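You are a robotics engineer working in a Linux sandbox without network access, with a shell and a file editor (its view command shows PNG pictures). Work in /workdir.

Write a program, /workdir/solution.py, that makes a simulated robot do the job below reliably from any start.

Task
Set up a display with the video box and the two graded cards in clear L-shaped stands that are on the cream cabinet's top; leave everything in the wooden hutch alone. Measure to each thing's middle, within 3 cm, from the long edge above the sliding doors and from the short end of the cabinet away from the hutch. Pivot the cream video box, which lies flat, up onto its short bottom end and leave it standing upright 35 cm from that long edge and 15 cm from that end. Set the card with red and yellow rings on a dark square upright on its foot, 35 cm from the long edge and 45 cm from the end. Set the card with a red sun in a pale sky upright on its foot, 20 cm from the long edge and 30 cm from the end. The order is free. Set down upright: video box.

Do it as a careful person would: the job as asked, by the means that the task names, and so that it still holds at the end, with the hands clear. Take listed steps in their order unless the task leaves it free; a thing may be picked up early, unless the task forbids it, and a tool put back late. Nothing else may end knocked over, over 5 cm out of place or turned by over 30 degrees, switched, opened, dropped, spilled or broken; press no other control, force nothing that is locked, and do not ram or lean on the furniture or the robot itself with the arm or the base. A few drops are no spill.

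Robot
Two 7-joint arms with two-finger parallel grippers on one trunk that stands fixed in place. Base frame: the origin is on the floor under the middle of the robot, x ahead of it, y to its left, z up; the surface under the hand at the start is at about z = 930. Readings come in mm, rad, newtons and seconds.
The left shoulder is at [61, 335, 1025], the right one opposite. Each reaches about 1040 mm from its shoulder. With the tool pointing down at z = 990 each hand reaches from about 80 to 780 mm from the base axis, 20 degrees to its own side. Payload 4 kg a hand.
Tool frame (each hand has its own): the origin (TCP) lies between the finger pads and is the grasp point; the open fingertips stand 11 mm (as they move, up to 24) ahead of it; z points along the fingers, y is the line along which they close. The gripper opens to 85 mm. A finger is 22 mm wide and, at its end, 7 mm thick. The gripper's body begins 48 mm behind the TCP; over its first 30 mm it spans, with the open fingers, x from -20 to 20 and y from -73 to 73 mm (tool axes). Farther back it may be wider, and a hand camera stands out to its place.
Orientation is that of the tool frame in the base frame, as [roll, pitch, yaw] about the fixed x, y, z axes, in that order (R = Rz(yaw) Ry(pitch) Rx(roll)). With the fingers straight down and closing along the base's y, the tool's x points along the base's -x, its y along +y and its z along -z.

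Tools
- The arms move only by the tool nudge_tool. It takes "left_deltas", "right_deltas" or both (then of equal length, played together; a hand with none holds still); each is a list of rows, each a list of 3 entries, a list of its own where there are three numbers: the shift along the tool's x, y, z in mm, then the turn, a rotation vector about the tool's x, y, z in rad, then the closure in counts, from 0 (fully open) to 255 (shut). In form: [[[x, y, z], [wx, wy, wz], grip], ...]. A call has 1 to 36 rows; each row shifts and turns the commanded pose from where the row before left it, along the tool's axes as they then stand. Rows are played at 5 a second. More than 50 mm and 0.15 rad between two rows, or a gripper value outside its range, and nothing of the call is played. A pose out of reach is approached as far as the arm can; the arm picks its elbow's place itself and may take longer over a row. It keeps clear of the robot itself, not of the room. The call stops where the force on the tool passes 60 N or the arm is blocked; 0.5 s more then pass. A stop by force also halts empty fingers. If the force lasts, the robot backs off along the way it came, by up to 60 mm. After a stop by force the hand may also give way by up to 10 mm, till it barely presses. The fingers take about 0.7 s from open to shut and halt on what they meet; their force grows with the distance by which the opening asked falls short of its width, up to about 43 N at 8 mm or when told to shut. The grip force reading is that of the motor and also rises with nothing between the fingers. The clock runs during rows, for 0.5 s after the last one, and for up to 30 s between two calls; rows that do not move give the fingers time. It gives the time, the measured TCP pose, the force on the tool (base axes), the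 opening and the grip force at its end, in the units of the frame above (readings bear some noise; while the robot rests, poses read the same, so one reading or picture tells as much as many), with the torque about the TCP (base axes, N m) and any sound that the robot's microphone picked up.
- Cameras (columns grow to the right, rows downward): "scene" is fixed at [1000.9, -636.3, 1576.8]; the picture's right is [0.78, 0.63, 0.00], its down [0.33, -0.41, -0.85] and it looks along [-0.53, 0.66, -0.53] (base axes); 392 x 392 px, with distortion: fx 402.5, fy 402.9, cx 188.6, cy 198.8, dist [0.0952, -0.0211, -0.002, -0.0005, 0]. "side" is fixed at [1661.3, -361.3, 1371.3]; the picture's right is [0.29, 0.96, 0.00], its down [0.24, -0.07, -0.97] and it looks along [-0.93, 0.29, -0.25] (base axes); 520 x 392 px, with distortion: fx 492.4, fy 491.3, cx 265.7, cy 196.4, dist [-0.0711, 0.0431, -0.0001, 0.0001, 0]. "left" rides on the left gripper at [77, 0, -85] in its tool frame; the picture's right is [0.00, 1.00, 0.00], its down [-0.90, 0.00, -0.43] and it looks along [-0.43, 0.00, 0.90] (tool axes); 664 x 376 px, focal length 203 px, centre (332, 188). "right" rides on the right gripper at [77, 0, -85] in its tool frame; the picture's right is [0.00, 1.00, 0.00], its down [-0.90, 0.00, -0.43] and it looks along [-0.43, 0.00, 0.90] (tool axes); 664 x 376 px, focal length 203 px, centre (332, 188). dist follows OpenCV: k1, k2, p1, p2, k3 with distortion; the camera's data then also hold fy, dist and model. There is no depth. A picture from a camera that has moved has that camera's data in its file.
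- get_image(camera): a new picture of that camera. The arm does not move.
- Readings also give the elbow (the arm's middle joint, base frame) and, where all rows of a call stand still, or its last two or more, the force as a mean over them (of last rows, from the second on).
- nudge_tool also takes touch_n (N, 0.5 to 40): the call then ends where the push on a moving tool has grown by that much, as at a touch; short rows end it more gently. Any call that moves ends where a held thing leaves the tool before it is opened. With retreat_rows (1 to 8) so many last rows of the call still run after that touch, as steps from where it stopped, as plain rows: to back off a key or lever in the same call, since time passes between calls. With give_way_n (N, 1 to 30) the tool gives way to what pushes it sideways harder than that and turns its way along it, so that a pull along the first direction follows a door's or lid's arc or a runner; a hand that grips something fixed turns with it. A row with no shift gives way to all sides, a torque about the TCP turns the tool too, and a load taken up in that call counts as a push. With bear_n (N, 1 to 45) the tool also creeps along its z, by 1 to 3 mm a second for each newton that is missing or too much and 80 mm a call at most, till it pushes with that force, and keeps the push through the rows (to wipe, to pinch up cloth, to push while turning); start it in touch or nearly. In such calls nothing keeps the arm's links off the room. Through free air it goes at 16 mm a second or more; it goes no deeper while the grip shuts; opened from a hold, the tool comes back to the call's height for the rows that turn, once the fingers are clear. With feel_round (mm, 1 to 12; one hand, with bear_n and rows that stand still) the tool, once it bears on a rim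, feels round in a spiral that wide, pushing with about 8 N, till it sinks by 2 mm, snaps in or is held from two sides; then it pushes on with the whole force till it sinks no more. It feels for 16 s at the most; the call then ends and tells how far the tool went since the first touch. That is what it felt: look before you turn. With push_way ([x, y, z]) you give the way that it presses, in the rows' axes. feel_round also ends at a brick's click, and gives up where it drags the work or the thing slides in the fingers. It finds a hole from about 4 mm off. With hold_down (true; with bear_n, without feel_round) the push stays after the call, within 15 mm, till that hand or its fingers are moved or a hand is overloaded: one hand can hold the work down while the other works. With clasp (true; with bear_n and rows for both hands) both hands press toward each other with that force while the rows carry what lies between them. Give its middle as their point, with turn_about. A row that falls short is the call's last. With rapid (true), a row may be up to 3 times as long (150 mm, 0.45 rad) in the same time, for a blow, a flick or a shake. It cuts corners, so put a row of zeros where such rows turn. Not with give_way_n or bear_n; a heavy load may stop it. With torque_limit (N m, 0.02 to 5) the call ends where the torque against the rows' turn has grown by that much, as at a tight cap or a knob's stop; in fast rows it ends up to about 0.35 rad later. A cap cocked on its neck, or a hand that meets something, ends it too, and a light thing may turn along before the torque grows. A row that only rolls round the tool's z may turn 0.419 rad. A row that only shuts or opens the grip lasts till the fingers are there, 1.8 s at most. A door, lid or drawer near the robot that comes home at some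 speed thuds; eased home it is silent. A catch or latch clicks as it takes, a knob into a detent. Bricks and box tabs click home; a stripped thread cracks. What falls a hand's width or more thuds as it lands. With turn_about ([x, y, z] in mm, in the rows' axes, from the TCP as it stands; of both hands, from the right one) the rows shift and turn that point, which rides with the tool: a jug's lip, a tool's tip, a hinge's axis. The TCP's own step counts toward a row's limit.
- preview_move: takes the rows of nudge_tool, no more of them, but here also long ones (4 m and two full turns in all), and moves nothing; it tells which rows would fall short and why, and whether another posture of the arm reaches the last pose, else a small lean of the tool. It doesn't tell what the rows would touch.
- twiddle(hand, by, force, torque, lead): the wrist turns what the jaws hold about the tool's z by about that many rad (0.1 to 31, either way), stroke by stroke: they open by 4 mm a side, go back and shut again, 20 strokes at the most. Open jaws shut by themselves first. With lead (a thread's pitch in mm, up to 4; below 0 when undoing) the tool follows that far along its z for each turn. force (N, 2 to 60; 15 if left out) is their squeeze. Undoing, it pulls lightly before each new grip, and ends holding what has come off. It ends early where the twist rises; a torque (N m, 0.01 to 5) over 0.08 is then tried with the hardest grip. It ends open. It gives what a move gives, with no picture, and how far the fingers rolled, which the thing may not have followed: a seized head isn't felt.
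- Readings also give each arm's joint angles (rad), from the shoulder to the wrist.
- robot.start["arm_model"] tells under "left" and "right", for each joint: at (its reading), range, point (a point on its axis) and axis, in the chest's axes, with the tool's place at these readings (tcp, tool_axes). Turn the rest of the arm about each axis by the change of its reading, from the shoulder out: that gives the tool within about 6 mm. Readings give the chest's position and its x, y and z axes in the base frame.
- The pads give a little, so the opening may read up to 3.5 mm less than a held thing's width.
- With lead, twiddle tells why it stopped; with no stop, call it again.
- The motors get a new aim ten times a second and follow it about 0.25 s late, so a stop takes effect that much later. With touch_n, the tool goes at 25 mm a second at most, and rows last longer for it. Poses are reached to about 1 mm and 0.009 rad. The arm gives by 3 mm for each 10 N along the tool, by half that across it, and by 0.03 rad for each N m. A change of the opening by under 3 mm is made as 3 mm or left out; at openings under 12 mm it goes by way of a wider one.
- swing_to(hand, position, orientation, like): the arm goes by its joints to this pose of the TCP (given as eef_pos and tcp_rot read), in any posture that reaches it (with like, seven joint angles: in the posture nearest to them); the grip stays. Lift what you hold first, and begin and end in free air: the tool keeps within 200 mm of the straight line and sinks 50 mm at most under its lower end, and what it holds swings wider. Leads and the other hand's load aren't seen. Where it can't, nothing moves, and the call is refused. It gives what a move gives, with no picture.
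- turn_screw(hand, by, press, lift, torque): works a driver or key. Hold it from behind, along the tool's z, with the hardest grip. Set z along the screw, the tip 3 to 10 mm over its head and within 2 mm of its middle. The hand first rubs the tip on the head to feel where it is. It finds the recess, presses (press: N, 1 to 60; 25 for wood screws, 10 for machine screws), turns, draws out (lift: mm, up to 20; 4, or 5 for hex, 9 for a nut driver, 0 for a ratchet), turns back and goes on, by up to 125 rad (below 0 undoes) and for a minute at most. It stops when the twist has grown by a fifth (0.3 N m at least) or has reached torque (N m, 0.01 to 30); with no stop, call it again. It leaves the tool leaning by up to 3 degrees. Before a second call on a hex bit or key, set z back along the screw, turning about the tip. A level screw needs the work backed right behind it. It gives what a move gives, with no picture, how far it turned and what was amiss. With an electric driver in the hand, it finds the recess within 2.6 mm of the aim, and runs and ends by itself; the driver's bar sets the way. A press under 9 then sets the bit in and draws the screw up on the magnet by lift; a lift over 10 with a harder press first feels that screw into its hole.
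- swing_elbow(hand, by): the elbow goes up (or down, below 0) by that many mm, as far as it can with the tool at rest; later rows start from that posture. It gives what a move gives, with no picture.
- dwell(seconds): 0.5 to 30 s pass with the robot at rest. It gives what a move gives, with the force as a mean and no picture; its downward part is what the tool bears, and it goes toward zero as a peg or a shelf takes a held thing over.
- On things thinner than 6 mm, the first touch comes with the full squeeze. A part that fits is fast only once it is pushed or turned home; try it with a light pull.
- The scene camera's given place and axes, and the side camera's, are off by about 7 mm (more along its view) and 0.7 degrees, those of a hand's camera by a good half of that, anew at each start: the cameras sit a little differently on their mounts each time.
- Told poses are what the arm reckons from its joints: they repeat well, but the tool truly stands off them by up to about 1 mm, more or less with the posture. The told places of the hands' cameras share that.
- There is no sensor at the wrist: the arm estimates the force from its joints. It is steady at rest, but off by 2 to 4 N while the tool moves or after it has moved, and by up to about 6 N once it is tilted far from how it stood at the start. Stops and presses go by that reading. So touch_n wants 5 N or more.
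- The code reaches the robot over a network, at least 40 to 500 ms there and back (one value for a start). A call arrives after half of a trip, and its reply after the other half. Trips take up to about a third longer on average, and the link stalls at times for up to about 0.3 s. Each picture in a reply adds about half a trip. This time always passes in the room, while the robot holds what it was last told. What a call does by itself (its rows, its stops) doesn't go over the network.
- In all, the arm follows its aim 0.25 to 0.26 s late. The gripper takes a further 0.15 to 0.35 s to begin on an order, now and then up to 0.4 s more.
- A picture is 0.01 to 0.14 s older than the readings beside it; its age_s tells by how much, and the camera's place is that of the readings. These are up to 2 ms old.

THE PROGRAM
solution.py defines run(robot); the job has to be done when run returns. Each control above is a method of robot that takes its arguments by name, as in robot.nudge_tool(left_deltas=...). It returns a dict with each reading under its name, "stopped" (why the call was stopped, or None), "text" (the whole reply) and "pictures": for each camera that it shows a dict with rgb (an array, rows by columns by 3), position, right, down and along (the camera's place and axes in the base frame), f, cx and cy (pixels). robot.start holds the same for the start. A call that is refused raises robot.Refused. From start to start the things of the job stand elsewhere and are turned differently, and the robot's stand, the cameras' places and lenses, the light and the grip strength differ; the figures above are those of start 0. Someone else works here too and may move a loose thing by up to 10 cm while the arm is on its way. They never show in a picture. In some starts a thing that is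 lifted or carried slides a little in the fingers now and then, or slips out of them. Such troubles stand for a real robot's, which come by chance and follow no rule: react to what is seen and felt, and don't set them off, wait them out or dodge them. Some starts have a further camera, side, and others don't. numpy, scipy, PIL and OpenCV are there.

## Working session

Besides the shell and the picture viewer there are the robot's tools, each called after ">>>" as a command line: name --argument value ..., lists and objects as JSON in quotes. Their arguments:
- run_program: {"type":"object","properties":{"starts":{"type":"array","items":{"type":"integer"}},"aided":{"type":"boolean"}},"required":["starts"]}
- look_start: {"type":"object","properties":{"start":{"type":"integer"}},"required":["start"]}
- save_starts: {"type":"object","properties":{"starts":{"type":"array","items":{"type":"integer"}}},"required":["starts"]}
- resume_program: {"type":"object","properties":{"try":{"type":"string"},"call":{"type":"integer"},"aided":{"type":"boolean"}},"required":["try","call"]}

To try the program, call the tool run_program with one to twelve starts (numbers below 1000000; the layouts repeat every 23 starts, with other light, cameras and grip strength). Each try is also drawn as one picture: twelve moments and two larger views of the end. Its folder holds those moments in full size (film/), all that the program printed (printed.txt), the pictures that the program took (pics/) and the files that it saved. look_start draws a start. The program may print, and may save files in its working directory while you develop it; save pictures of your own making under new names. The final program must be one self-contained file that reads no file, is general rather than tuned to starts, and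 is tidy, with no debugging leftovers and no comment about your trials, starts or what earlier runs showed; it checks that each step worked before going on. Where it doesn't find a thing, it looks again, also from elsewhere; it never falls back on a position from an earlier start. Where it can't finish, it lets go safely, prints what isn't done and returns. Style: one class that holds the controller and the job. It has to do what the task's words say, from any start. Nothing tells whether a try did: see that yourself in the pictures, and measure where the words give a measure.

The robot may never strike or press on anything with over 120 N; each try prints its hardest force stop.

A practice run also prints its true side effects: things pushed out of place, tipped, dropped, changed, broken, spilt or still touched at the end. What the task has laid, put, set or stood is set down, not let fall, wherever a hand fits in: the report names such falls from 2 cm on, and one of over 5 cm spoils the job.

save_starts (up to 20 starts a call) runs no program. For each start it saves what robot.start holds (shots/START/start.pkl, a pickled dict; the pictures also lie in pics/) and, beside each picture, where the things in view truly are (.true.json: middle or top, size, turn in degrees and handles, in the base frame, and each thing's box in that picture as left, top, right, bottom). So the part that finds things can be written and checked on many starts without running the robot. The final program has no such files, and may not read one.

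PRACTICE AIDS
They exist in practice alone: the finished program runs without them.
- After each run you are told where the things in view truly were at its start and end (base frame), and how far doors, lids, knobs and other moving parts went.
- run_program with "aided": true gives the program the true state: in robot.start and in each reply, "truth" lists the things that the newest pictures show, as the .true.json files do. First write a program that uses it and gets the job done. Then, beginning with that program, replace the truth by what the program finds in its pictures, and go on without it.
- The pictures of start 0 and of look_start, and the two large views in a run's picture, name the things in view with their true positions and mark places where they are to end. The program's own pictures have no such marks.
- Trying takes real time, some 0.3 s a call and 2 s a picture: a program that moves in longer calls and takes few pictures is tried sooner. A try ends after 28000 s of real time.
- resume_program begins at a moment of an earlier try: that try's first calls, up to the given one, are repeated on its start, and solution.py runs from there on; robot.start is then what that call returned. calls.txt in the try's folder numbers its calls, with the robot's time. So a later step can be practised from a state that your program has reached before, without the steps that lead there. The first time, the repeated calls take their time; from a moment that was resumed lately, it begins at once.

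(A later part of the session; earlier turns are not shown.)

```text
[198s #85]   set_down ['left'] -> None p=[497.7, 13.8, 1039.1] F=[-0.3, -2.0, 7.1] w=6.1 g=35.5 (8s)
[203s #87]   let_go ['left'] -> True p=[470.0, 52.6, 1113.5] F=[-0.8, -2.3, 0.8] w=85.1 g=0.1 (12s)
[203s #88]   confirm ['sun card', 'left'] -> True p=[470.0, 52.6, 1113.5] F=[-0.8, -2.3, 0.8] w=85.1 g=0.1 (1s)
        corner [ 300. -300.] 0.0 {'video box': ([649.0, -151.0, 1025.0], -10, ''), 'rings card': ([650.0, 150.0, 930.0], -163, ''), 'sun card': ([509.0, -6.0, 930.0], -38, '')}
        truth  [('video', [649.0, -151.0, 1025.0], -10.0, 0), ('grade', [650.0, 150.0, 999.0], -163.0, 0), ('grade', [509.0, -6.0, 999.0], -38.0, 0)]
[203s #88] carry ['sun card'] -> True (170s)
[270s #119] survey [] -> True (190s)
        corner [ 300. -300.] 0.0 {'video box': ([649.0, -151.0, 1025.0], -10, ''), 'rings card': ([650.0, 150.0, 930.0], -163, ''), 'sun card': ([509.0, -6.0, 930.0], -38, '')}
        truth  [('video', [649.0, -151.0, 1025.0], -10.0, 0), ('grade', [650.0, 150.0, 999.0], -163.0, 0), ('grade', [509.0, -6.0, 999.0], -38.0, 0)]

start 4: the program ran to its end; ended at 285 s after 125 calls; force stops 0; side effects: none; picture: runs/010_start4/film.png
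truly, at the start (base frame, mm): video box middle [360.0, -170.0, 943.0], turned -90.0 degrees; cream cabinet top top [575.0, -70.0, 930.0], turned -90.0 degrees; graded trading card middle [435.0, 112.0, 999.0], turned 114.0 degrees; graded trading card middle [812.0, 68.0, 999.0], turned 170.0 degrees; paperback book middle [438.0, 423.0, 1064.0], turned 0.0 degrees; paperback book middle [443.0, 446.0, 1064.0], turned 0.0 degrees; paperback book middle [442.0, 469.0, 1064.0], turned 0.0 degrees; compact disc case middle [460.0, 500.0, 1280.0], turned -91.0 degrees; compact disc case middle [460.0, 500.0, 1291.0], turned -87.0 degrees; compact disc case middle [460.0, 500.0, 1301.0], turned -92.0 degrees; compact disc case middle [460.0, 500.0, 1311.0], turned -93.0 degrees; paperback book middle [436.0, 493.0, 1064.0], turned 0.0 degrees; paperback book middle [439.0, 518.0, 1064.0], turned 0.0 degrees; paperback book middle [437.0, 541.0, 1064.0], turned 0.0 degrees
truly, at the end (base frame, mm): video box middle [651.0, -201.0, 1025.0], turned -32.0 degrees; cream cabinet top top [575.0, -70.0, 930.0], turned -90.0 degrees; graded trading card middle [649.0, 100.0, 999.0], turned 114.0 degrees; graded trading card middle [500.0, -50.0, 999.0], turned 170.0 degrees; paperback book middle [438.0, 423.0, 1064.0], turned 0.0 degrees; paperback book middle [443.0, 446.0, 1064.0], turned 0.0 degrees; paperback book middle [442.0, 469.0, 1064.0], turned 0.0 degrees; paperback book middle [436.0, 493.0, 1064.0], turned 0.0 degrees; compact disc case middle [460.0, 500.0, 1280.0], turned -91.0 degrees; compact disc case middle [460.0, 500.0, 1291.0], turned -87.0 degrees; paperback book middle [439.0, 518.0, 1064.0], turned 0.0 degrees; compact disc case middle [460.0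, 500.0, 1301.0], turned -92.0 degrees; compact disc case middle [460.0, 500.0, 1311.0], turned -93.0 degrees; paperback book middle [437.0, 541.0, 1064.0], turned 0.0 degrees; paperback book middle [440.0, 566.0, 1064.0], turned 0.0 degrees; paperback book middle [442.0, 589.0, 1064.0], turned 0.0 degrees
, 'sun card': ([812.0, 68.0, 930.0], 170, '')}
        truth  [('video', [651.0, -201.0, 1025.0], -32.0, 0), ('grade', [649.0, 100.0, 999.0], 114.0, 0), ('grade', [812.0, 68.0, 999.0], 170.0, 0), ('trink', [800.0, 301.0, 960.0], 0.0, 0)]
[184s #78] carry ['rings card'] -> True (122s)
[184s #78] plan_carry ['sun card'] -> left cost 0.70 (1s)
[191s #82]   confirm ['sun card', 'left'] -> True p=[753.7, 55.3, 1115.3] F=[0.7, -0.6, 0.3] w=85.2 g=0.1 (2s)
        corner [ 300. -350.] 0.0 {'video box': ([651.0, -201.0, 1025.0], -32, ''), 'rings card': ([649.0, 100.0, 930.0], 114, ''), 'sun card': ([812.0, 68.0, 930.0], 170, '')}
        truth  [('video', [651.0, -201.0, 1025.0], -32.0, 0), ('grade', [649.0, 100.0, 999.0], 114.0, 0), ('grade', [812.0, 68.0, 999.0], 170.0, 0), ('trink', [800.0, 301.0, 960.0], 0.0, 0)]
[195s #85]   confirm ['sun card', 'left'] -> True p=[799.8, 61.0, 1037.8] F=[-0.4, -0.7, 0.7] w=85.2 g=0.0 (1s)
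        corner [ 300. -350.] 0.0 {'video box': ([651.0, -201.0, 1025.0], -32, ''), 'rings card': ([649.0, 100.0, 930.0], 114, ''), 'sun card': ([812.0, 68.0, 930.0], 170, '')}
        truth  [('video', [651.0, -201.0, 1025.0], -32.0, 0), ('grade', [649.0, 100.0, 999.0], 114.0, 0), ('grade', [812.0, 68.0, 999.0], 170.0, 0), ('trink', [800.0, 301.0, 960.0], 0.0, 0)]
[198s #86]   take ['left', 'sun card'] -> True p=[799.7, 61.2, 1038.0] F=[-0.3, -0.4, 0.9] w=6.0 g=38.2 (8s)
[212s #89]   set_down ['left'] -> None p=[488.5, -56.1, 1038.3] F=[0.9, -0.6, 4.6] w=6.0 g=38.7 (8s)
[217s #91]   let_go ['left'] -> True p=[441.7, -61.7, 1113.1] F=[0.6, -0.3, 1.3] w=85.2 g=0.0 (15s)
[217s #92]   confirm ['sun card', 'left'] -> True p=[441.7, -61.7, 1113.1] F=[0.6, -0.3, 1.3] w=85.2 g=0.0 (2s)
        corner [ 300. -350.] 0.0 {'video box': ([651.0, -201.0, 1025.0], -32, ''), 'rings card': ([649.0, 100.0, 930.0], 114, ''), 'sun card': ([500.0, -50.0, 930.0], 170, '')}
        truth  [('video', [651.0, -201.0, 1025.0], -32.0, 0), ('grade', [649.0, 100.0, 999.0], 114.0, 0), ('grade', [500.0, -50.0, 999.0], 170.0, 0)]
[217s #92] carry ['sun card'] -> True (111s)
[272s #119] survey [] -> True (143s)
        corner [ 300. -350.] 0.0 {'video box': ([651.0, -201.0, 1025.0], -32, ''), 'rings card': ([649.0, 100.0, 930.0], 114, ''), 'sun card': ([500.0, -50.0, 930.0], 170, '')}
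        truth  [('video', [651.0, -201.0, 1025.0], -32.0, 0), ('grade', [649.0, 100.0, 999.0], 114.0, 0), ('grade', [500.0, -50.0, 999.0], 170.0, 0), ('trink', [800.0, 301.0, 960.0], 0.0, 0)]

start 5: the program ran to its end; ended at 237 s after 110 calls; force stops 0; side effects: none; picture: runs/010_start5/film.png
truly, at the start (base frame, mm): video box middle [410.0, -170.0, 943.0], turned -90.0 degrees; cream cabinet top top [625.0, -70.0, 930.0], turned -90.0 degrees; graded trading card middle [486.0, 95.0, 999.0], turned -90.0 degrees; graded trading card middle [828.0, -27.0, 999.0], turned 13.0 degrees; paperback book middle [488.0, 423.0, 1064.0], turned 0.0 degrees; paperback book middle [493.0, 446.0, 1064.0], turned 0.0 degrees; paperback book middle [492.0, 469.0, 1064.0], turned 0.0 degrees; paperback book middle [486.0, 493.0, 1064.0], turned 0.0 degrees; paperback book middle [489.0, 518.0, 1064.0], turned 0.0 degrees; compact disc case middle [510.0, 500.0, 1280.0], turned -91.0 degrees; compact disc case middle [510.0, 500.0, 1291.0], turned -87.0 degrees; compact disc case middle [510.0, 500.0, 1301.0], turned -92.0 degrees
truly, at the end (base frame, mm): video box middle [701.0, -201.0, 1025.0], turned -71.0 degrees; cream cabinet top top [625.0, -70.0, 930.0], turned -90.0 degrees; graded trading card middle [700.0, 100.0, 999.0], turned -130.0 degrees; graded trading card middle [550.0, -53.0, 999.0], turned 13.0 degrees; paperback book middle [488.0, 423.0, 1064.0], turned 0.0 degrees; paperback book middle [493.0, 446.0, 1064.0], turned 0.0 degrees; paperback book middle [492.0, 469.0, 1064.0], turned 0.0 degrees; paperback book middle [486.0, 493.0, 1064.0], turned 0.0 degrees; compact disc case middle [510.0, 500.0, 1280.0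], turned -91.0 degrees; paperback book middle [489.0, 518.0, 1064.0], turned 0.0 degrees; compact disc case middle [510.0, 500.0, 1291.0], turned -87.0 degrees; compact disc case middle [510.0, 500.0, 1301.0], turned -92.0 degrees; compact disc case middle [510.0, 500.0, 1311.0], turned -93.0 degrees; paperback book middle [487.0, 541.0, 1064.0], turned 0.0 degrees; paperback book middle [490.0, 566.0, 1064.0], turned 0.0 degrees; paperback book middle [492.0, 589.0, 1064.0], turned 0.0 degrees
0.0, 100.0, 930.0], -130, ''), 'sun card': ([828.0, -27.0, 930.0], 13, '')}
        truth  [('video', [701.0, -201.0, 1025.0], -71.0, 0), ('grade', [700.0, 100.0, 999.0], -130.0, 0), ('grade', [828.0, -27.0, 999.0], 13.0, 0)]
[140s #64] carry ['rings card'] -> True (120s)
[140s #64] plan_carry ['sun card'] -> left cost 0.91 (1s)
[157s #71]   confirm ['sun card', 'left'] -> True p=[746.2, -25.9, 1100.1] F=[0.1, -0.8, -0.7] w=84.6 g=0.0 (1s)
        corner [ 350. -350.] 0.0 {'video box': ([701.0, -201.0, 1025.0], -71, ''), 'rings card': ([700.0, 100.0, 930.0], -130, ''), 'sun card': ([828.0, -27.0, 930.0], 13, '')}
        truth  [('video', [701.0, -201.0, 1025.0], -71.0, 0), ('grade', [700.0, 100.0, 999.0], -130.0, 0), ('grade', [828.0, -27.0, 999.0], 13.0, 0), ('trink', [850.0, 356.0, 960.0], 0.0, 0)]
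[161s #74]   confirm ['sun card', 'left'] -> True p=[810.0, -21.1, 1037.7] F=[-1.0, -1.1, -1.0] w=84.6 g=0.0 (1s)
        corner [ 350. -350.] 0.0 {'video box': ([701.0, -201.0, 1025.0], -71, ''), 'rings card': ([700.0, 100.0, 930.0], -130, ''), 'sun card': ([828.0, -27.0, 930.0], 13, '')}
        truth  [('video', [701.0, -201.0, 1025.0], -71.0, 0), ('grade', [700.0, 100.0, 999.0], -130.0, 0), ('grade', [828.0, -27.0, 999.0], 13.0, 0), ('trink', [850.0, 356.0, 960.0], 0.0, 0)]
[164s #75]   take ['left', 'sun card'] -> True p=[810.1, -21.1, 1038.2] F=[-1.2, -1.2, -0.9] w=5.9 g=42.3 (9s)
[174s #77]   set_down ['left'] -> None p=[532.6, -47.8, 1038.6] F=[0.4, -1.4, 2.7] w=5.9 g=42.2 (7s)
[179s #79]   let_go ['left'] -> True p=[467.7, -51.5, 1099.1] F=[0.1, -1.7, -0.7] w=85.0 g=0.0 (16s)
[179s #80]   confirm ['sun card', 'left'] -> True p=[467.7, -51.5, 1099.1] F=[0.1, -1.7, -0.7] w=85.0 g=0.0 (1s)
        corner [ 350. -350.] 0.0 {'video box': ([701.0, -201.0, 1025.0], -71, ''), 'rings card': ([700.0, 100.0, 930.0], -130, ''), 'sun card': ([550.0, -53.0, 930.0], 13, '')}
        truth  [('video', [701.0, -201.0, 1025.0], -71.0, 0), ('grade', [700.0, 100.0, 999.0], -130.0, 0), ('grade', [550.0, -53.0, 999.0], 13.0, 0)]
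[179s #80] carry ['sun card'] -> True (121s)
[226s #105] survey [] -> True (138s)
        corner [ 350. -350.] 0.0 {'video box': ([701.0, -201.0, 1025.0], -71, ''), 'rings card': ([700.0, 100.0, 930.0], -130, ''), 'sun card': ([550.0, -53.0, 930.0], 13, '')}
        truth  [('video', [701.0, -201.0, 1025.0], -71.0, 0), ('grade', [700.0, 100.0, 999.0], -130.0, 0), ('grade', [550.0, -53.0, 999.0], 13.0, 0), ('trink', [850.0, 356.0, 960.0], 0.0, 0)]

start 6: the program ran to its end; ended at 483 s after 197 calls; force stops 0; side effects: none; picture: runs/010_start6/film.png
truly, at the start (base frame, mm): video box middle [460.0, -70.0, 943.0], turned -90.0 degrees; cream cabinet top top [675.0, 30.0, 930.0], turned -90.0 degrees; graded trading card middle [619.0, 212.0, 999.0], turned -87.0 degrees; graded trading card middle [856.0, 265.0, 999.0], turned -72.0 degrees; paperback book middle [538.0, 523.0, 1064.0], turned 0.0 degrees; paperback book middle [543.0, 546.0, 1064.0], turned 0.0 degrees; paperback book middle [542.0, 569.0, 1064.0], turned 0.0 degrees; paperback book middle [536.0, 593.0, 1064.0], turned 0.0 degrees; paperback book middle [539.0, 618.0, 1064.0], turned 0.0 degrees; compact disc case middle [560.0, 600.0, 1280.0], turned -91.0 degrees; compact disc case middle [560.0, 600.0, 1291.0], turned -87.0 degrees; paperback book middle [537.0, 641.0, 1064.0], turned 0.0 degrees; compact disc case middle [560.0, 600.0, 1301.0], turned -92.0 degrees; compact disc case middle [560.0, 600.0, 1311.0], turned -93.0 degrees; paperback book middle [540.0, 666.0, 1064.0], turned 0.0 degrees
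truly, at the end (base frame, mm): video box middle [751.0, -101.0, 1025.0], turned -10.0 degrees; cream cabinet top top [675.0, 30.0, 930.0], turned -90.0 degrees; graded trading card middle [747.0, 199.0, 999.0], turned -127.0 degrees; graded trading card middle [851.0, 319.0, 999.0], turned -71.0 degrees; compact disc case middle [560.0, 600.0, 1280.0], turned -91.0 degrees; paperback book middle [539.0, 618.0, 1064.0], turned 0.0 degrees; compact disc case middle [560.0, 600.0, 1291.0], turned -87.0 degrees; compact disc case middle [560.0, 600.0, 1301.0], turned -92.0 degrees; compact disc case middle [560.0, 600.0, 1311.0], turned -93.0 degrees
ings card': ([747.0, 199.0, 930.0], -127, ''), 'sun card': ([851.0, 319.0, 930.0], -71, '')}
        truth  [('video', [751.0, -101.0, 1025.0], -10.0, 0), ('grade', [747.0, 199.0, 999.0], -127.0, 0), ('grade', [851.0, 319.0, 999.0], -71.0, 0), ('trink', [900.0, 473.0, 960.0], 0.0, 0)]
[275s #114] plan_carry ['sun card'] -> None (1s)
[275s #114] plan_carry ['sun card'] -> None (2s)
[275s #114] plan_carry ['sun card'] -> None (2s)
[275s #114] plan_carry ['sun card'] -> None (1s)
[275s #114] plan_carry ['sun card'] -> None (1s)
[338s #140] survey [] -> True (157s)
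        corner [ 400. -250.] 0.0 {'video box': ([751.0, -101.0, 1025.0], -10, ''), 'rings card': ([747.0, 199.0, 930.0], -127, ''), 'sun card': ([851.0, 319.0, 930.0], -71, '')}
        truth  [('video', [751.0, -101.0, 1025.0], -10.0, 0), ('grade', [747.0, 199.0, 999.0], -127.0, 0), ('grade', [851.0, 319.0, 999.0], -71.0, 0)]
[338s #140] plan_carry ['sun card'] -> None (1s)
[338s #140] plan_carry ['sun card'] -> None (1s)
[338s #140] plan_carry ['sun card'] -> None (2s)
[338s #140] plan_carry ['sun card'] -> None (2s)
[338s #140] plan_carry ['sun card'] -> None (1s)
[406s #168] survey [] -> True (169s)
        corner [ 400. -250.] 0.0 {'video box': ([751.0, -101.0, 1025.0], -10, ''), 'rings card': ([747.0, 199.0, 930.0], -127, ''), 'sun card': ([851.0, 319.0, 930.0], -71, '')}
        truth  [('video', [751.0, -101.0, 1025.0], -10.0, 0), ('grade', [747.0, 199.0, 999.0], -127.0, 0), ('grade', [851.0, 319.0, 999.0], -71.0, 0), ('trink', [900.0, 473.0, 960.0], 0.0, 0)]
[406s #168] plan_carry ['sun card'] -> None (1s)
[406s #168] plan_carry ['sun card'] -> None (1s)
[406s #168] plan_carry ['sun card'] -> None (1s)
[406s #168] plan_carry ['sun card'] -> None (2s)
[406s #168] plan_carry ['sun card'] -> None (1s)
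[465s #193] survey [] -> True (143s)
        corner [ 400. -250.] 0.0 {'video box': ([751.0, -101.0, 1025.0], -10, ''), 'rings card': ([747.0, 199.0, 930.0], -127, ''), 'sun card': ([851.0, 319.0, 930.0], -71, '')}
        truth  [('video', [751.0, -101.0, 1025.0], -10.0, 0), ('grade', [747.0, 199.0, 999.0], -127.0, 0), ('grade', [851.0, 319.0, 999.0], -71.0, 0), ('trink', [900.0, 473.0, 960.0], 0.0, 0)]
[465s #193] plan_carry ['sun card'] -> None (1s)
[465s #193] plan_carry ['sun card'] -> None (1s)
[465s #193] plan_carry ['sun card'] -> None (1s)
[465s #193] plan_carry ['sun card'] -> None (2s)
[465s #193] plan_carry ['sun card'] -> None (2s)
Not done: the sun card does not stand in its place.

start 7: the program ran to its end; ended at 367 s after 156 calls; force stops 0; side effects: none; picture: runs/010_start7/film.png
truly, at the start (base frame, mm): video box middle [360.0, -170.0, 943.0], turned -90.0 degrees; cream cabinet top top [575.0, -70.0, 930.0], turned -90.0 degrees; graded trading card middle [608.0, 4.0, 999.0], turned -97.0 degrees; graded trading card middle [745.0, -6.0, 999.0], turned 106.0 degrees; paperback book middle [438.0, 423.0, 1064.0], turned 0.0 degrees; paperback book middle [443.0, 446.0, 1064.0], turned 0.0 degrees; paperback book middle [442.0, 469.0, 1064.0], turned 0.0 degrees; paperback book middle [436.0, 493.0, 1064.0], turned 0.0 degrees; trinket box middle [800.0, 136.0, 960.0], turned 0.0 degrees; paperback book middle [439.0, 518.0, 1064.0], turned 0.0 degrees; compact disc case middle [460.0, 500.0, 1280.0], turned -91.0 degrees; compact disc case middle [460.0, 500.0, 1291.0], turned -87.0 degrees; compact disc case middle [460.0, 500.0, 1301.0], turned -92.0 degrees; compact disc case middle [460.0, 500.0, 1311.0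], turned -93.0 degrees; paperback book middle [437.0, 541.0, 1064.0], turned 0.0 degrees
truly, at the end (base frame, mm): video box middle [649.0, -199.0, 1025.0], turned -70.0 degrees; cream cabinet top top [575.0, -70.0, 930.0], turned -90.0 degrees; graded trading card middle [650.0, 100.0, 999.0], turned -159.0 degrees; graded trading card middle [500.0, -51.0, 999.0], turned 106.0 degrees; paperback book middle [438.0, 423.0, 1064.0], turned 0.0 degrees; paperback book middle [443.0, 446.0, 1064.0], turned 0.0 degrees; paperback book middle [442.0, 469.0, 1064.0], turned 0.0 degrees; paperback book middle [436.0, 493.0, 1064.0], turned 0.0 degrees; compact disc case middle [460.0, 500.0, 1280.0], turned -91.0 degrees; compact disc case middle [460.0, 500.0, 1291.0], turned -87.0 degrees; paperback book middle [439.0, 518.0, 1064.0], turned 0.0 degrees; compact disc case middle [460.0, 500.0, 1301.0], turned -92.0 degrees; compact disc case middle [460.0, 500.0, 1311.0], turned -93.0 degrees; paperback book middle [437.0, 541.0, 1064.0], turned 0.0 degrees; paperback book middle [440.0, 566.0, 1064.0], turned 0.0 degrees; paperback book middle [442.0, 589.0, 1064.0], turned 0.0 degrees
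truth  [('video', [649.0, -199.0, 1025.0], -70.0, 0), ('grade', [650.0, 100.0, 999.0], -159.0, 0), ('grade', [745.0, -6.0, 999.0], 106.0, 0), ('trink', [800.0, 136.0, 960.0], 0.0, 0)]
[232s #100] carry ['rings card'] -> True (174s)
[232s #100] plan_carry ['sun card'] -> left cost 0.71 (0s)
[260s #111]   confirm ['sun card', 'left'] -> True p=[708.5, 40.8, 1116.4] F=[-0.2, 0.4, -0.7] w=85.3 g=0.0 (2s)
        corner [ 300. -350.] 0.0 {'video box': ([649.0, -199.0, 1025.0], -70, ''), 'rings card': ([650.0, 100.0, 930.0], -159, ''), 'sun card': ([745.0, -6.0, 930.0], 106, '')}
        truth  [('video', [649.0, -199.0, 1025.0], -70.0, 0), ('grade', [650.0, 100.0, 999.0], -159.0, 0), ('grade', [745.0, -6.0, 999.0], 106.0, 0), ('trink', [800.0, 136.0, 960.0], 0.0, 0)]
[266s #114]   confirm ['sun card', 'left'] -> True p=[734.0, 1.6, 1038.4] F=[0.0, -1.0, 0.6] w=85.3 g=0.2 (1s)
        corner [ 300. -350.] 0.0 {'video box': ([649.0, -199.0, 1025.0], -70, ''), 'rings card': ([650.0, 100.0, 930.0], -159, ''), 'sun card': ([745.0, -6.0, 930.0], 106, '')}
        truth  [('video', [649.0, -199.0, 1025.0], -70.0, 0), ('grade', [650.0, 100.0, 999.0], -159.0, 0), ('grade', [745.0, -6.0, 999.0], 106.0, 0), ('trink', [800.0, 136.0, 960.0], 0.0, 0)]
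[270s #115]   take ['left', 'sun card'] -> True p=[733.8, 1.7, 1038.6] F=[0.5, -0.6, 0.2] w=6.1 g=23.9 (9s)
[279s #117]   set_down ['left'] -> None p=[488.9, -43.8, 1038.4] F=[-1.2, 1.2, 4.7] w=6.1 g=24.2 (6s)
[285s #119]   let_go ['left'] -> True p=[462.4, -4.5, 1112.7] F=[0.7, 0.4, -1.4] w=85.3 g=0.0 (12s)
[285s #120]   confirm ['sun card', 'left'] -> True p=[462.4, -4.5, 1112.7] F=[0.7, 0.4, -1.4] w=85.3 g=0.0 (2s)
        corner [ 300. -350.] 0.0 {'video box': ([649.0, -199.0, 1025.0], -70, ''), 'rings card': ([650.0, 100.0, 930.0], -159, ''), 'sun card': ([500.0, -51.0, 930.0], 106, '')}
        truth  [('video', [649.0, -199.0, 1025.0], -70.0, 0), ('grade', [650.0, 100.0, 999.0], -159.0, 0), ('grade', [500.0, -51.0, 999.0], 106.0, 0), ('trink', [800.0, 136.0, 960.0], 0.0, 0)]
[285s #120] carry ['sun card'] -> True (153s)
[345s #148] survey [] -> True (153s)
        corner [ 300. -350.] 0.0 {'video box': ([649.0, -199.0, 1025.0], -70, ''), 'rings card': ([650.0, 100.0, 930.0], -159, ''), 'sun card': ([500.0, -51.0, 930.0], 106, '')}
        truth  [('video', [649.0, -199.0, 1025.0], -70.0, 0), ('grade', [650.0, 100.0, 999.0], -159.0, 0), ('grade', [500.0, -51.0, 999.0], 106.0, 0), ('trink', [800.0, 136.0, 960.0], 0.0, 0)]

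start 8: the program ran to its end; ended at 217 s after 106 calls; force stops 0; side effects: none; picture: runs/010_start8/film.png
truly, at the start (base frame, mm): video box middle [410.0, -120.0, 943.0], turned -90.0 degrees; cream cabinet top top [625.0, -20.0, 930.0], turned -90.0 degrees; graded trading card middle [601.0, 141.0, 999.0], turned -162.0 degrees; graded trading card middle [845.0, -11.0, 999.0], turned 31.0 degrees; paperback book middle [488.0, 473.0, 1064.0], turned 0.0 degrees; paperback book middle [493.0, 496.0, 1064.0], turned 0.0 degrees; paperback book middle [492.0, 519.0, 1064.0], turned 0.0 degrees; paperback book middle [486.0, 543.0, 1064.0], turned 0.0 degrees; paperback book middle [489.0, 568.0, 1064.0], turned 0.0 degrees; paperback book middle [487.0, 591.0, 1064.0], turned 0.0 degrees; paperback book middle [490.0, 616.0, 1064.0], turned 0.0 degrees
truly, at the end (base frame, mm): video box middle [703.0, -151.0, 1025.0], turned -30.0 degrees; cream cabinet top top [625.0, -20.0, 930.0], turned -90.0 degrees; graded trading card middle [699.0, 149.0, 999.0], turned -162.0 degrees; graded trading card middle [550.0, 1.0, 999.0], turned 31.0 degrees; paperback book middle [488.0, 473.0, 1064.0], turned 0.0 degrees; paperback book middle [493.0, 496.0, 1064.0], turned 0.0 degrees; paperback book middle [492.0, 519.0, 1064.0], turned 0.0 degrees; paperback book middle [486.0, 543.0, 1064.0], turned 0.0 degrees
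n card': ([845.0, -11.0, 930.0], 31, '')}
        truth  [('video', [703.0, -151.0, 1025.0], -30.0, 0), ('grade', [699.0, 149.0, 999.0], -162.0, 0), ('grade', [845.0, -11.0, 999.0], 31.0, 0), ('trink', [850.0, 370.0, 960.0], 0.0, 0)]
[130s #62] carry ['rings card'] -> True (68s)
[130s #62] plan_carry ['sun card'] -> right cost 1.21 (0s)
[139s #67]   confirm ['sun card', 'right'] -> True p=[766.9, -35.4, 1100.9] F=[-2.3, 0.5, -1.8] w=85.2 g=0.1 (1s)
        corner [ 350. -300.] 0.0 {'video box': ([703.0, -151.0, 1025.0], -30, ''), 'rings card': ([699.0, 149.0, 930.0], -162, ''), 'sun card': ([845.0, -11.0, 930.0], 31, '')}
        truth  [('video', [703.0, -151.0, 1025.0], -30.0, 0), ('grade', [699.0, 149.0, 999.0], -162.0, 0), ('grade', [845.0, -11.0, 999.0], 31.0, 0), ('trink', [850.0, 370.0, 960.0], 0.0, 0)]
[144s #70]   confirm ['sun card', 'right'] -> True p=[826.7, -11.7, 1038.9] F=[-3.3, -0.2, 1.4] w=85.2 g=0.0 (1s)
        corner [ 350. -300.] 0.0 {'video box': ([703.0, -151.0, 1025.0], -30, ''), 'rings card': ([699.0, 149.0, 930.0], -162, ''), 'sun card': ([845.0, -11.0, 930.0], 31, '')}
        truth  [('video', [703.0, -151.0, 1025.0], -30.0, 0), ('grade', [699.0, 149.0, 999.0], -162.0, 0), ('grade', [845.0, -11.0, 999.0], 31.0, 0), ('trink', [850.0, 370.0, 960.0], 0.0, 0)]
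[147s #71]   take ['right', 'sun card'] -> True p=[826.3, -11.6, 1038.9] F=[-2.4, 0.4, 0.1] w=6.0 g=27.0 (9s)
[156s #73]   set_down ['right'] -> None p=[532.7, 0.4, 1039.1] F=[-2.9, 0.0, 3.1] w=6.0 g=28.1 (8s)
[161s #75]   let_go ['right'] -> True p=[471.4, -23.1, 1099.0] F=[-1.0, 0.9, -1.5] w=85.2 g=0.0 (11s)
[161s #76]   confirm ['sun card', 'right'] -> True p=[471.4, -23.1, 1099.0] F=[-1.0, 0.9, -1.5] w=85.2 g=0.0 (1s)
        corner [ 350. -300.] 0.0 {'video box': ([703.0, -151.0, 1025.0], -30, ''), 'rings card': ([699.0, 149.0, 930.0], -162, ''), 'sun card': ([550.0, 1.0, 930.0], 31, '')}
        truth  [('video', [703.0, -151.0, 1025.0], -30.0, 0), ('grade', [699.0, 149.0, 999.0], -162.0, 0), ('grade', [550.0, 1.0, 999.0], 31.0, 0)]
[161s #76] carry ['sun card'] -> True (97s)
[206s #101] survey [] -> True (127s)
        corner [ 350. -300.] 0.0 {'video box': ([703.0, -151.0, 1025.0], -30, ''), 'rings card': ([699.0, 149.0, 930.0], -162, ''), 'sun card': ([550.0, 1.0, 930.0], 31, '')}
        truth  [('video', [703.0, -151.0, 1025.0], -30.0, 0), ('grade', [699.0, 149.0, 999.0], -162.0, 0), ('grade', [550.0, 1.0, 999.0], 31.0, 0), ('trink', [850.0, 370.0, 960.0], 0.0, 0)]

start 9: the program ran to its end; ended at 244 s after 113 calls; force stops 0; side effects: none; picture: runs/010_start9/film.png
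truly, at the start (base frame, mm): video box middle [460.0, -120.0, 943.0], turned -90.0 degrees; cream cabinet top top [675.0, -20.0, 930.0], turned -90.0 degrees; graded trading card middle [705.0, 69.0, 999.0], turned 133.0 degrees; graded trading card middle [825.0, -14.0, 999.0], turned 135.0 degrees; paperback book middle [538.0, 473.0, 1064.0], turned 0.0 degrees; paperback book middle [543.0, 496.0, 1064.0], turned 0.0 degrees; paperback book middle [542.0, 519.0, 1064.0], turned 0.0 degrees; paperback book middle [536.0, 543.0, 1064.0], turned 0.0 degrees; paperback book middle [539.0, 568.0, 1064.0], turned 0.0 degrees; compact disc case middle [560.0, 550.0, 1280.0], turned -91.0 degrees; compact disc case middle [560.0, 550.0, 1291.0], turned -87.0 degrees; compact disc case middle [560.0, 550.0, 1301.0], turned -92.0 degrees; paperback book middle [537.0, 591.0, 1064.0], turned 0.0 degrees; compact disc case middle [560.0, 550.0, 1311.0], turned -93.0 degrees
truly, at the end (base frame, mm): video box middle [750.0, -150.0, 1025.0], turned -10.0 degrees; cream cabinet top top [675.0, -20.0, 930.0], turned -90.0 degrees; graded trading card middle [748.0, 151.0, 999.0], turned 133.0 degrees; graded trading card middle [599.0, 0.0, 999.0], turned 135.0 degrees; paperback book middle [538.0, 473.0, 1064.0], turned 0.0 degrees; paperback book middle [543.0, 496.0, 1064.0], turned 0.0 degrees; paperback book middle [542.0, 519.0, 1064.0], turned 0.0 degrees; paperback book middle [536.0, 543.0, 1064.0], turned 0.0 degrees; compact disc case middle [560.0, 550.0, 1280.0], turned -91.0 degrees; paperback book middle [539.0, 568.0, 1064.0], turned 0.0 degrees; compact disc case middle [560.0, 550.0, 1291.0], turned -87.0 degrees; compact disc case middle [560.0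, 550.0, 1301.0], turned -92.0 degrees; compact disc case middle [560.0, 550.0, 1311.0], turned -93.0 degrees; paperback book middle [537.0, 591.0, 1064.0], turned 0.0 degrees; paperback book middle [540.0, 616.0, 1064.0], turned 0.0 degrees
135, '')}
        truth  [('video', [750.0, -150.0, 1025.0], -10.0, 0), ('grade', [748.0, 151.0, 999.0], 133.0, 0), ('grade', [825.0, -14.0, 999.0], 135.0, 0), ('trink', [900.0, 120.0, 960.0], 0.0, 0)]
[149s #69] carry ['rings card'] -> True (106s)
[149s #69] plan_carry ['sun card'] -> left cost 0.87 (1s)
[156s #73]   confirm ['sun card', 'left'] -> True p=[754.8, 27.7, 1101.6] F=[-0.3, 1.1, -2.0] w=85.2 g=0.0 (1s)
        corner [ 400. -300.] 0.0 {'video box': ([750.0, -150.0, 1025.0], -10, ''), 'rings card': ([748.0, 151.0, 930.0], 133, ''), 'sun card': ([825.0, -14.0, 930.0], 135, '')}
        truth  [('video', [750.0, -150.0, 1025.0], -10.0, 0), ('grade', [748.0, 151.0, 999.0], 133.0, 0), ('grade', [825.0, -14.0, 999.0], 135.0, 0), ('trink', [900.0, 120.0, 960.0], 0.0, 0)]
[160s #76]   confirm ['sun card', 'left'] -> True p=[808.3, -8.9, 1039.7] F=[-1.0, 0.0, -1.1] w=85.2 g=0.0 (2s)
        corner [ 400. -300.] 0.0 {'video box': ([750.0, -150.0, 1025.0], -10, ''), 'rings card': ([748.0, 151.0, 930.0], 133, ''), 'sun card': ([825.0, -14.0, 930.0], 135, '')}
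        truth  [('video', [750.0, -150.0, 1025.0], -10.0, 0), ('grade', [748.0, 151.0, 999.0], 133.0, 0), ('grade', [825.0, -14.0, 999.0], 135.0, 0), ('trink', [900.0, 120.0, 960.0], 0.0, 0)]
[164s #77]   take ['left', 'sun card'] -> True p=[808.0, -8.4, 1039.1] F=[-0.8, 0.4, -1.1] w=6.0 g=18.9 (7s)
[173s #79]   set_down ['left'] -> None p=[583.1, 5.0, 1039.0] F=[-2.7, 1.4, 3.0] w=6.0 g=18.7 (7s)
[178s #81]   let_go ['left'] -> True p=[528.9, 42.1, 1098.5] F=[-1.0, 0.8, -2.5] w=85.2 g=0.0 (12s)
[178s #82]   confirm ['sun card', 'left'] -> True p=[528.9, 42.1, 1098.5] F=[-1.0, 0.8, -2.5] w=85.2 g=0.0 (1s)
        corner [ 400. -300.] 0.0 {'video box': ([750.0, -150.0, 1025.0], -10, ''), 'rings card': ([748.0, 151.0, 930.0], 133, ''), 'sun card': ([599.0, 0.0, 930.0], 135, '')}
        truth  [('video', [750.0, -150.0, 1025.0], -10.0, 0), ('grade', [748.0, 151.0, 999.0], 133.0, 0), ('grade', [599.0, 0.0, 999.0], 135.0, 0), ('trink', [900.0, 120.0, 960.0], 0.0, 0)]
[178s #82] carry ['sun card'] -> True (83s)
[232s #108] survey [] -> True (156s)
        corner [ 400. -300.] 0.0 {'video box': ([750.0, -150.0, 1025.0], -10, ''), 'rings card': ([748.0, 151.0, 930.0], 133, ''), 'sun card': ([599.0, 0.0, 930.0], 135, '')}
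        truth  [('video', [750.0, -150.0, 1025.0], -10.0, 0), ('grade', [748.0, 151.0, 999.0], 133.0, 0), ('grade', [599.0, 0.0, 999.0], 135.0, 0), ('trink', [900.0, 120.0, 960.0], 0.0, 0)]

start 10: the program ran to its end; ended at 358 s after 184 calls; force stops 0; side effects: none; picture: runs/010_start10/film.png
truly, at the start (base frame, mm): video box middle [410.0, -120.0, 943.0], turned -90.0 degrees; cream cabinet top top [625.0, -20.0, 930.0], turned -90.0 degrees; graded trading card middle [627.0, 210.0, 999.0], turned 153.0 degrees; graded trading card middle [766.0, 32.0, 999.0], turned -84.0 degrees; paperback book middle [488.0, 473.0, 1064.0], turned 0.0 degrees; paperback book middle [493.0, 496.0, 1064.0], turned 0.0 degrees; paperback book middle [492.0, 519.0, 1064.0], turned 0.0 degrees; paperback book middle [486.0, 543.0, 1064.0], turned 0.0 degrees; paperback book middle [489.0, 568.0, 1064.0], turned 0.0 degrees; compact disc case middle [510.0, 550.0, 1280.0], turned -91.0 degrees; compact disc case middle [510.0, 550.0, 1291.0], turned -87.0 degrees; trinket box middle [780.0, 280.0, 960.0], turned 0.0 degrees; paperback book middle [487.0, 591.0, 1064.0], turned 0.0 degrees
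truly, at the end (base frame, mm): video box middle [693.0, -149.0, 1025.0], turned -30.0 degrees; cream cabinet top top [625.0, -20.0, 930.0], turned -90.0 degrees; graded trading card middle [694.0, 154.0, 999.0], turned 152.0 degrees; graded trading card middle [555.0, -4.0, 999.0], turned -36.0 degrees; paperback book middle [488.0, 473.0, 1064.0], turned 0.0 degrees; paperback book middle [493.0, 496.0, 1064.0], turned 0.0 degrees; paperback book middle [492.0, 519.0, 1064.0], turned 0.0 degrees; paperback book middle [486.0, 543.0, 1064.0], turned 0.0 degrees; compact disc case middle [510.0, 550.0, 1280.0], turned -91.0 degrees; compact disc case middle [510.0, 550.0, 1291.0], turned -87.0 degrees; paperback book middle [489.0, 568.0, 1064.0], turned 0.0 degrees; paperback book middle [487.0, 591.0, 1064.0], turned 0.0 degrees
744.6, 80.4, 1115.1] F=[-0.1, -4.5, 0.4] w=85.1 g=0.1 (1s)
        corner [ 350. -300.] 0.0 {'video box': ([693.0, -149.0, 1025.0], -30, ''), 'rings card': ([694.0, 154.0, 930.0], 152, ''), 'sun card': ([766.0, 32.0, 930.0], -84, '')}
        truth  [('video', [693.0, -149.0, 1025.0], -30.0, 0), ('grade', [694.0, 154.0, 999.0], 152.0, 0), ('grade', [766.0, 32.0, 999.0], -84.0, 0), ('trink', [780.0, 280.0, 960.0], 0.0, 0)]
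[276s #145]   confirm ['sun card', 'left'] -> True p=[774.3, 43.1, 1038.1] F=[0.5, -3.7, -0.3] w=85.1 g=0.0 (1s)
        corner [ 350. -300.] 0.0 {'video box': ([693.0, -149.0, 1025.0], -30, ''), 'rings card': ([694.0, 154.0, 930.0], 152, ''), 'sun card': ([766.0, 32.0, 930.0], -84, '')}
        truth  [('video', [693.0, -149.0, 1025.0], -30.0, 0), ('grade', [694.0, 154.0, 999.0], 152.0, 0), ('grade', [766.0, 32.0, 999.0], -84.0, 0), ('trink', [780.0, 280.0, 960.0], 0.0, 0)]
[280s #146]   take ['left', 'sun card'] -> True p=[773.5, 42.8, 1039.1] F=[0.2, -5.2, -0.7] w=5.9 g=24.4 (13s)
   STOP 148 nudge_tool stopped in row 5 (left hand): the force on the tool changed by as much as was asked; the commanded pose now lies on the row's line, as far along as th
   STOP 149 nudge_tool stopped in row 5 (left hand): the force on the tool changed by as much as was asked; the commanded pose now lies on the row's line, as far along as th
[291s #149]   set_down ['left'] -> None p=[548.1, 14.6, 1052.3] F=[-1.9, -3.8, 1.6] w=5.9 g=24.6 (11s)
[296s #151]   let_go ['left'] -> True p=[519.6, 51.9, 1128.7] F=[1.7, -6.0, -0.1] w=85.1 g=0.2 (11s)
[296s #152]   confirm ['sun card', 'left'] -> False p=[519.6, 51.9, 1128.7] F=[1.7, -6.0, -0.1] w=85.1 g=0.2 (1s)
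        corner [ 350. -300.] 0.0 {'video box': ([693.0, -149.0, 1025.0], -30, ''), 'rings card': ([694.0, 154.0, 930.0], 152, ''), 'sun card': ([555.0, -4.0, 930.0], -36, '')}
        truth  [('video', [693.0, -149.0, 1025.0], -30.0, 0), ('grade', [694.0, 154.0, 999.0], 152.0, 0), ('grade', [555.0, -4.0, 999.0], -36.0, 0), ('trink', [780.0, 280.0, 960.0], 0.0, 0)]
[296s #152] carry ['sun card'] -> False (83s)
[345s #178] survey [] -> True (126s)
        corner [ 350. -300.] 0.0 {'video box': ([693.0, -149.0, 1025.0], -30, ''), 'rings card': ([694.0, 154.0, 930.0], 152, ''), 'sun card': ([555.0, -4.0, 930.0], -36, '')}
        truth  [('video', [693.0, -149.0, 1025.0], -30.0, 0), ('grade', [694.0, 154.0, 999.0], 152.0, 0), ('grade', [555.0, -4.0, 999.0], -36.0, 0), ('trink', [780.0, 280.0, 960.0], 0.0, 0)]

start 11: the program ran to its end; ended at 226 s after 113 calls; force stops 0; side effects: none; picture: runs/010_start11/film.png
truly, at the start (base frame, mm): video box middle [360.0, -170.0, 943.0], turned -90.0 degrees; cream cabinet top top [575.0, -70.0, 930.0], turned -90.0 degrees; graded trading card middle [360.0, 176.0, 999.0], turned 79.0 degrees; graded trading card middle [616.0, -6.0, 999.0], turned 78.0 degrees; paperback book middle [438.0, 423.0, 1064.0], turned 0.0 degrees; paperback book middle [443.0, 446.0, 1064.0], turned 0.0 degrees; paperback book middle [442.0, 469.0, 1064.0], turned 0.0 degrees; paperback book middle [436.0, 493.0, 1064.0], turned 0.0 degrees; compact disc case middle [460.0, 500.0, 1280.0], turned -91.0 degrees; compact disc case middle [460.0, 500.0, 1291.0], turned -87.0 degrees; compact disc case middle [460.0, 500.0, 1301.0], turned -92.0 degrees; compact disc case middle [460.0, 500.0, 1311.0], turned -93.0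 degrees; paperback book middle [439.0, 518.0, 1064.0], turned 0.0 degrees; paperback book middle [437.0, 541.0, 1064.0], turned 0.0 degrees; paperback book middle [440.0, 566.0, 1064.0], turned 0.0 degrees
truly, at the end (base frame, mm): video box middle [651.0, -199.0, 1025.0], turned -69.0 degrees; cream cabinet top top [575.0, -70.0, 930.0], turned -90.0 degrees; graded trading card middle [650.0, 100.0, 999.0], turned 79.0 degrees; graded trading card middle [500.0, -51.0, 999.0], turned 78.0 degrees; paperback book middle [438.0, 423.0, 1064.0], turned 0.0 degrees; paperback book middle [443.0, 446.0, 1064.0], turned 0.0 degrees; paperback book middle [442.0, 469.0, 1064.0], turned 0.0 degrees; compact disc case middle [460.0, 500.0, 1280.0], turned -91.0 degrees; compact disc case middle [460.0, 500.0, 1291.0], turned -87.0 degrees; compact disc case middle [460.0, 500.0, 1301.0], turned -92.0 degrees; compact disc case middle [460.0, 500.0, 1311.0], turned -93.0 degrees; paperback book middle [437.0, 541.0, 1064.0], turned 0.0 degrees; paperback book middle [440.0, 566.0, 1064.0], turned 0.0 degrees; paperback book middle [442.0, 589.0, 1064.0], turned 0.0 degrees
 100.0, 930.0], 79, ''), 'sun card': ([616.0, -6.0, 930.0], 78, '')}
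        truth  [('video', [651.0, -199.0, 1025.0], -69.0, 0), ('grade', [650.0, 100.0, 999.0], 79.0, 0), ('grade', [616.0, -6.0, 999.0], 78.0, 0), ('trink', [800.0, 293.0, 960.0], 0.0, 0)]
[129s #64] carry ['rings card'] -> True (100s)
[129s #64] plan_carry ['sun card'] -> left cost 0.27 (1s)
[133s #67]   confirm ['sun card', 'left'] -> True p=[592.7, -0.3, 1126.6] F=[1.5, 0.6, -0.9] w=85.1 g=0.0 (1s)
        corner [ 300. -350.] 0.0 {'video box': ([651.0, -199.0, 1025.0], -69, ''), 'rings card': ([650.0, 100.0, 930.0], 79, ''), 'sun card': ([616.0, -6.0, 930.0], 78, '')}
        truth  [('video', [651.0, -199.0, 1025.0], -69.0, 0), ('grade', [650.0, 100.0, 999.0], 79.0, 0), ('grade', [616.0, -6.0, 999.0], 78.0, 0), ('trink', [800.0, 293.0, 960.0], 0.0, 0)]
[138s #70]   confirm ['sun card', 'left'] -> True p=[608.1, -3.6, 1038.3] F=[1.1, -0.6, 0.8] w=85.1 g=0.0 (1s)
        corner [ 300. -350.] 0.0 {'video box': ([651.0, -199.0, 1025.0], -69, ''), 'rings card': ([650.0, 100.0, 930.0], 79, ''), 'sun card': ([616.0, -6.0, 930.0], 78, '')}
        truth  [('video', [651.0, -199.0, 1025.0], -69.0, 0), ('grade', [650.0, 100.0, 999.0], 79.0, 0), ('grade', [616.0, -6.0, 999.0], 78.0, 0), ('trink', [800.0, 293.0, 960.0], 0.0, 0)]
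[141s #71]   take ['left', 'sun card'] -> True p=[608.1, -3.5, 1038.6] F=[0.7, -0.4, 0.9] w=6.1 g=20.1 (8s)
[149s #73]   set_down ['left'] -> None p=[492.4, -48.5, 1038.7] F=[2.7, 0.3, 3.6] w=6.1 g=19.8 (8s)
[154s #75]   let_go ['left'] -> True p=[477.1, -44.6, 1125.0] F=[1.1, 0.0, -0.2] w=85.1 g=0.0 (13s)
[154s #76]   confirm ['sun card', 'left'] -> True p=[477.1, -44.6, 1125.0] F=[1.1, 0.0, -0.2] w=85.1 g=0.0 (1s)
        corner [ 300. -350.] 0.0 {'video box': ([651.0, -199.0, 1025.0], -69, ''), 'rings card': ([650.0, 100.0, 930.0], 79, ''), 'sun card': ([500.0, -51.0, 930.0], 78, '')}
        truth  [('video', [651.0, -199.0, 1025.0], -69.0, 0), ('grade', [650.0, 100.0, 999.0], 79.0, 0), ('grade', [500.0, -51.0, 999.0], 78.0, 0)]
[154s #76] carry ['sun card'] -> True (76s)
[207s #105] survey [] -> True (154s)
        corner [ 300. -350.] 0.0 {'video box': ([651.0, -199.0, 1025.0], -69, ''), 'rings card': ([650.0, 100.0, 930.0], 79, ''), 'sun card': ([500.0, -51.0, 930.0], 78, '')}
        truth  [('video', [651.0, -199.0, 1025.0], -69.0, 0), ('grade', [650.0, 100.0, 999.0], 79.0, 0), ('grade', [500.0, -51.0, 999.0], 78.0, 0), ('trink', [800.0, 293.0, 960.0], 0.0, 0)]

start 12: the program ran to its end; ended at 252 s after 117 calls; force stops 0; side effects: none; picture: runs/010_start12/film.png
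truly, at the start (base frame, mm): video box middle [360.0, -120.0, 943.0], turned -90.0 degrees; cream cabinet top top [575.0, -20.0, 930.0], turned -90.0 degrees; graded trading card middle [520.0, 190.0, 999.0], turned 7.0 degrees; graded trading card middle [713.0, 5.0, 999.0], turned -20.0 degrees; paperback book middle [438.0, 473.0, 1064.0], turned 0.0 degrees; paperback book middle [443.0, 496.0, 1064.0], turned 0.0 degrees; paperback book middle [442.0, 519.0, 1064.0], turned 0.0 degrees; paperback book middle [436.0, 543.0, 1064.0], turned 0.0 degrees; compact disc case middle [460.0, 550.0, 1280.0], turned -91.0 degrees; compact disc case middle [460.0, 550.0, 1291.0], turned -87.0 degrees; compact disc case middle [460.0, 550.0, 1301.0], turned -92.0 degrees; compact disc case middle [460.0, 550.0, 1311.0], turned -93.0 degrees; paperback book middle [439.0, 568.0, 1064.0], turned 0.0 degrees; paperback book middle [437.0, 591.0, 1064.0], turned 0.0 degrees; paperback book middle [440.0, 616.0, 1064.0], turned 0.0 degrees; paperback book middle [442.0, 639.0, 1064.0], turned 0.0 degrees
truly, at the end (base frame, mm): video box middle [649.0, -150.0, 1025.0], turned -10.0 degrees; cream cabinet top top [575.0, -20.0, 930.0], turned -90.0 degrees; graded trading card middle [652.0, 150.0, 999.0], turned 7.0 degrees; graded trading card middle [500.0, 0.0, 999.0], turned -20.0 degrees; paperback book middle [438.0, 473.0, 1064.0], turned 0.0 degrees; paperback book middle [443.0, 496.0, 1064.0], turned 0.0 degrees; paperback book middle [442.0, 519.0, 1064.0], turned 0.0 degrees; paperback book middle [436.0, 543.0, 1064.0], turned 0.0 degrees; compact disc case middle [460.0, 550.0, 1280.0], turned -91.0 degrees; compact disc case middle [460.0, 550.0,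 1291.0], turned -87.0 degrees; paperback book middle [439.0, 568.0, 1064.0], turned 0.0 degrees; compact disc case middle [460.0, 550.0, 1301.0], turned -92.0 degrees; compact disc case middle [460.0, 550.0, 1311.0], turned -93.0 degrees; paperback book middle [437.0, 591.0, 1064.0], turned 0.0 degrees; paperback book middle [440.0, 616.0, 1064.0], turned 0.0 degrees; paperback book middle [442.0, 639.0, 1064.0], turned 0.0 degrees
er [ 300. -300.] 0.0 {'video box': ([649.0, -150.0, 1025.0], -10, ''), 'rings card': ([652.0, 150.0, 930.0], 7, ''), 'sun card': ([713.0, 5.0, 930.0], -20, '')}
        truth  [('video', [649.0, -150.0, 1025.0], -10.0, 0), ('grade', [652.0, 150.0, 999.0], 7.0, 0), ('grade', [713.0, 5.0, 999.0], -20.0, 0), ('trink', [800.0, 443.0, 960.0], 0.0, 0)]
[147s #69] carry ['rings card'] -> True (84s)
[147s #69] plan_carry ['sun card'] -> left cost 0.79 (1s)
[158s #74]   confirm ['sun card', 'left'] -> True p=[668.1, 44.5, 1115.1] F=[-0.5, 0.6, -0.8] w=85.1 g=0.0 (1s)
        corner [ 300. -300.] 0.0 {'video box': ([649.0, -150.0, 1025.0], -10, ''), 'rings card': ([652.0, 150.0, 930.0], 7, ''), 'sun card': ([713.0, 5.0, 930.0], -20, '')}
        truth  [('video', [649.0, -150.0, 1025.0], -10.0, 0), ('grade', [652.0, 150.0, 999.0], 7.0, 0), ('grade', [713.0, 5.0, 999.0], -20.0, 0)]
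[163s #77]   confirm ['sun card', 'left'] -> True p=[705.9, 17.1, 1039.3] F=[-0.7, -1.0, -0.7] w=85.1 g=0.0 (1s)
        corner [ 300. -300.] 0.0 {'video box': ([649.0, -150.0, 1025.0], -10, ''), 'rings card': ([652.0, 150.0, 930.0], 7, ''), 'sun card': ([713.0, 5.0, 930.0], -20, '')}
        truth  [('video', [649.0, -150.0, 1025.0], -10.0, 0), ('grade', [652.0, 150.0, 999.0], 7.0, 0), ('grade', [713.0, 5.0, 999.0], -20.0, 0), ('trink', [800.0, 443.0, 960.0], 0.0, 0)]
[166s #78]   take ['left', 'sun card'] -> True p=[706.2, 17.0, 1038.8] F=[0.8, -2.4, -2.3] w=6.1 g=29.5 (9s)
[175s #80]   set_down ['left'] -> None p=[493.1, 11.1, 1039.0] F=[0.4, 1.0, 4.7] w=6.1 g=29.7 (9s)
[180s #82]   let_go ['left'] -> True p=[454.1, 39.6, 1113.2] F=[-0.2, -0.6, -1.1] w=85.1 g=0.0 (12s)
[180s #83]   confirm ['sun card', 'left'] -> True p=[454.1, 39.6, 1113.2] F=[-0.2, -0.6, -1.1] w=85.1 g=0.0 (1s)
        corner [ 300. -300.] 0.0 {'video box': ([649.0, -150.0, 1025.0], -10, ''), 'rings card': ([652.0, 150.0, 930.0], 7, ''), 'sun card': ([500.0, 0.0, 930.0], -20, '')}
        truth  [('video', [649.0, -150.0, 1025.0], -10.0, 0), ('grade', [652.0, 150.0, 999.0], 7.0, 0), ('grade', [500.0, 0.0, 999.0], -20.0, 0)]
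[180s #83] carry ['sun card'] -> True (104s)
[242s #113] survey [] -> True (167s)
        corner [ 300. -300.] 0.0 {'video box': ([649.0, -150.0, 1025.0], -10, ''), 'rings card': ([652.0, 150.0, 930.0], 7, ''), 'sun card': ([500.0, 0.0, 930.0], -20, '')}
        truth  [('video', [649.0, -150.0, 1025.0], -10.0, 0), ('grade', [652.0, 150.0, 999.0], 7.0, 0), ('grade', [500.0, 0.0, 999.0], -20.0, 0)]
```

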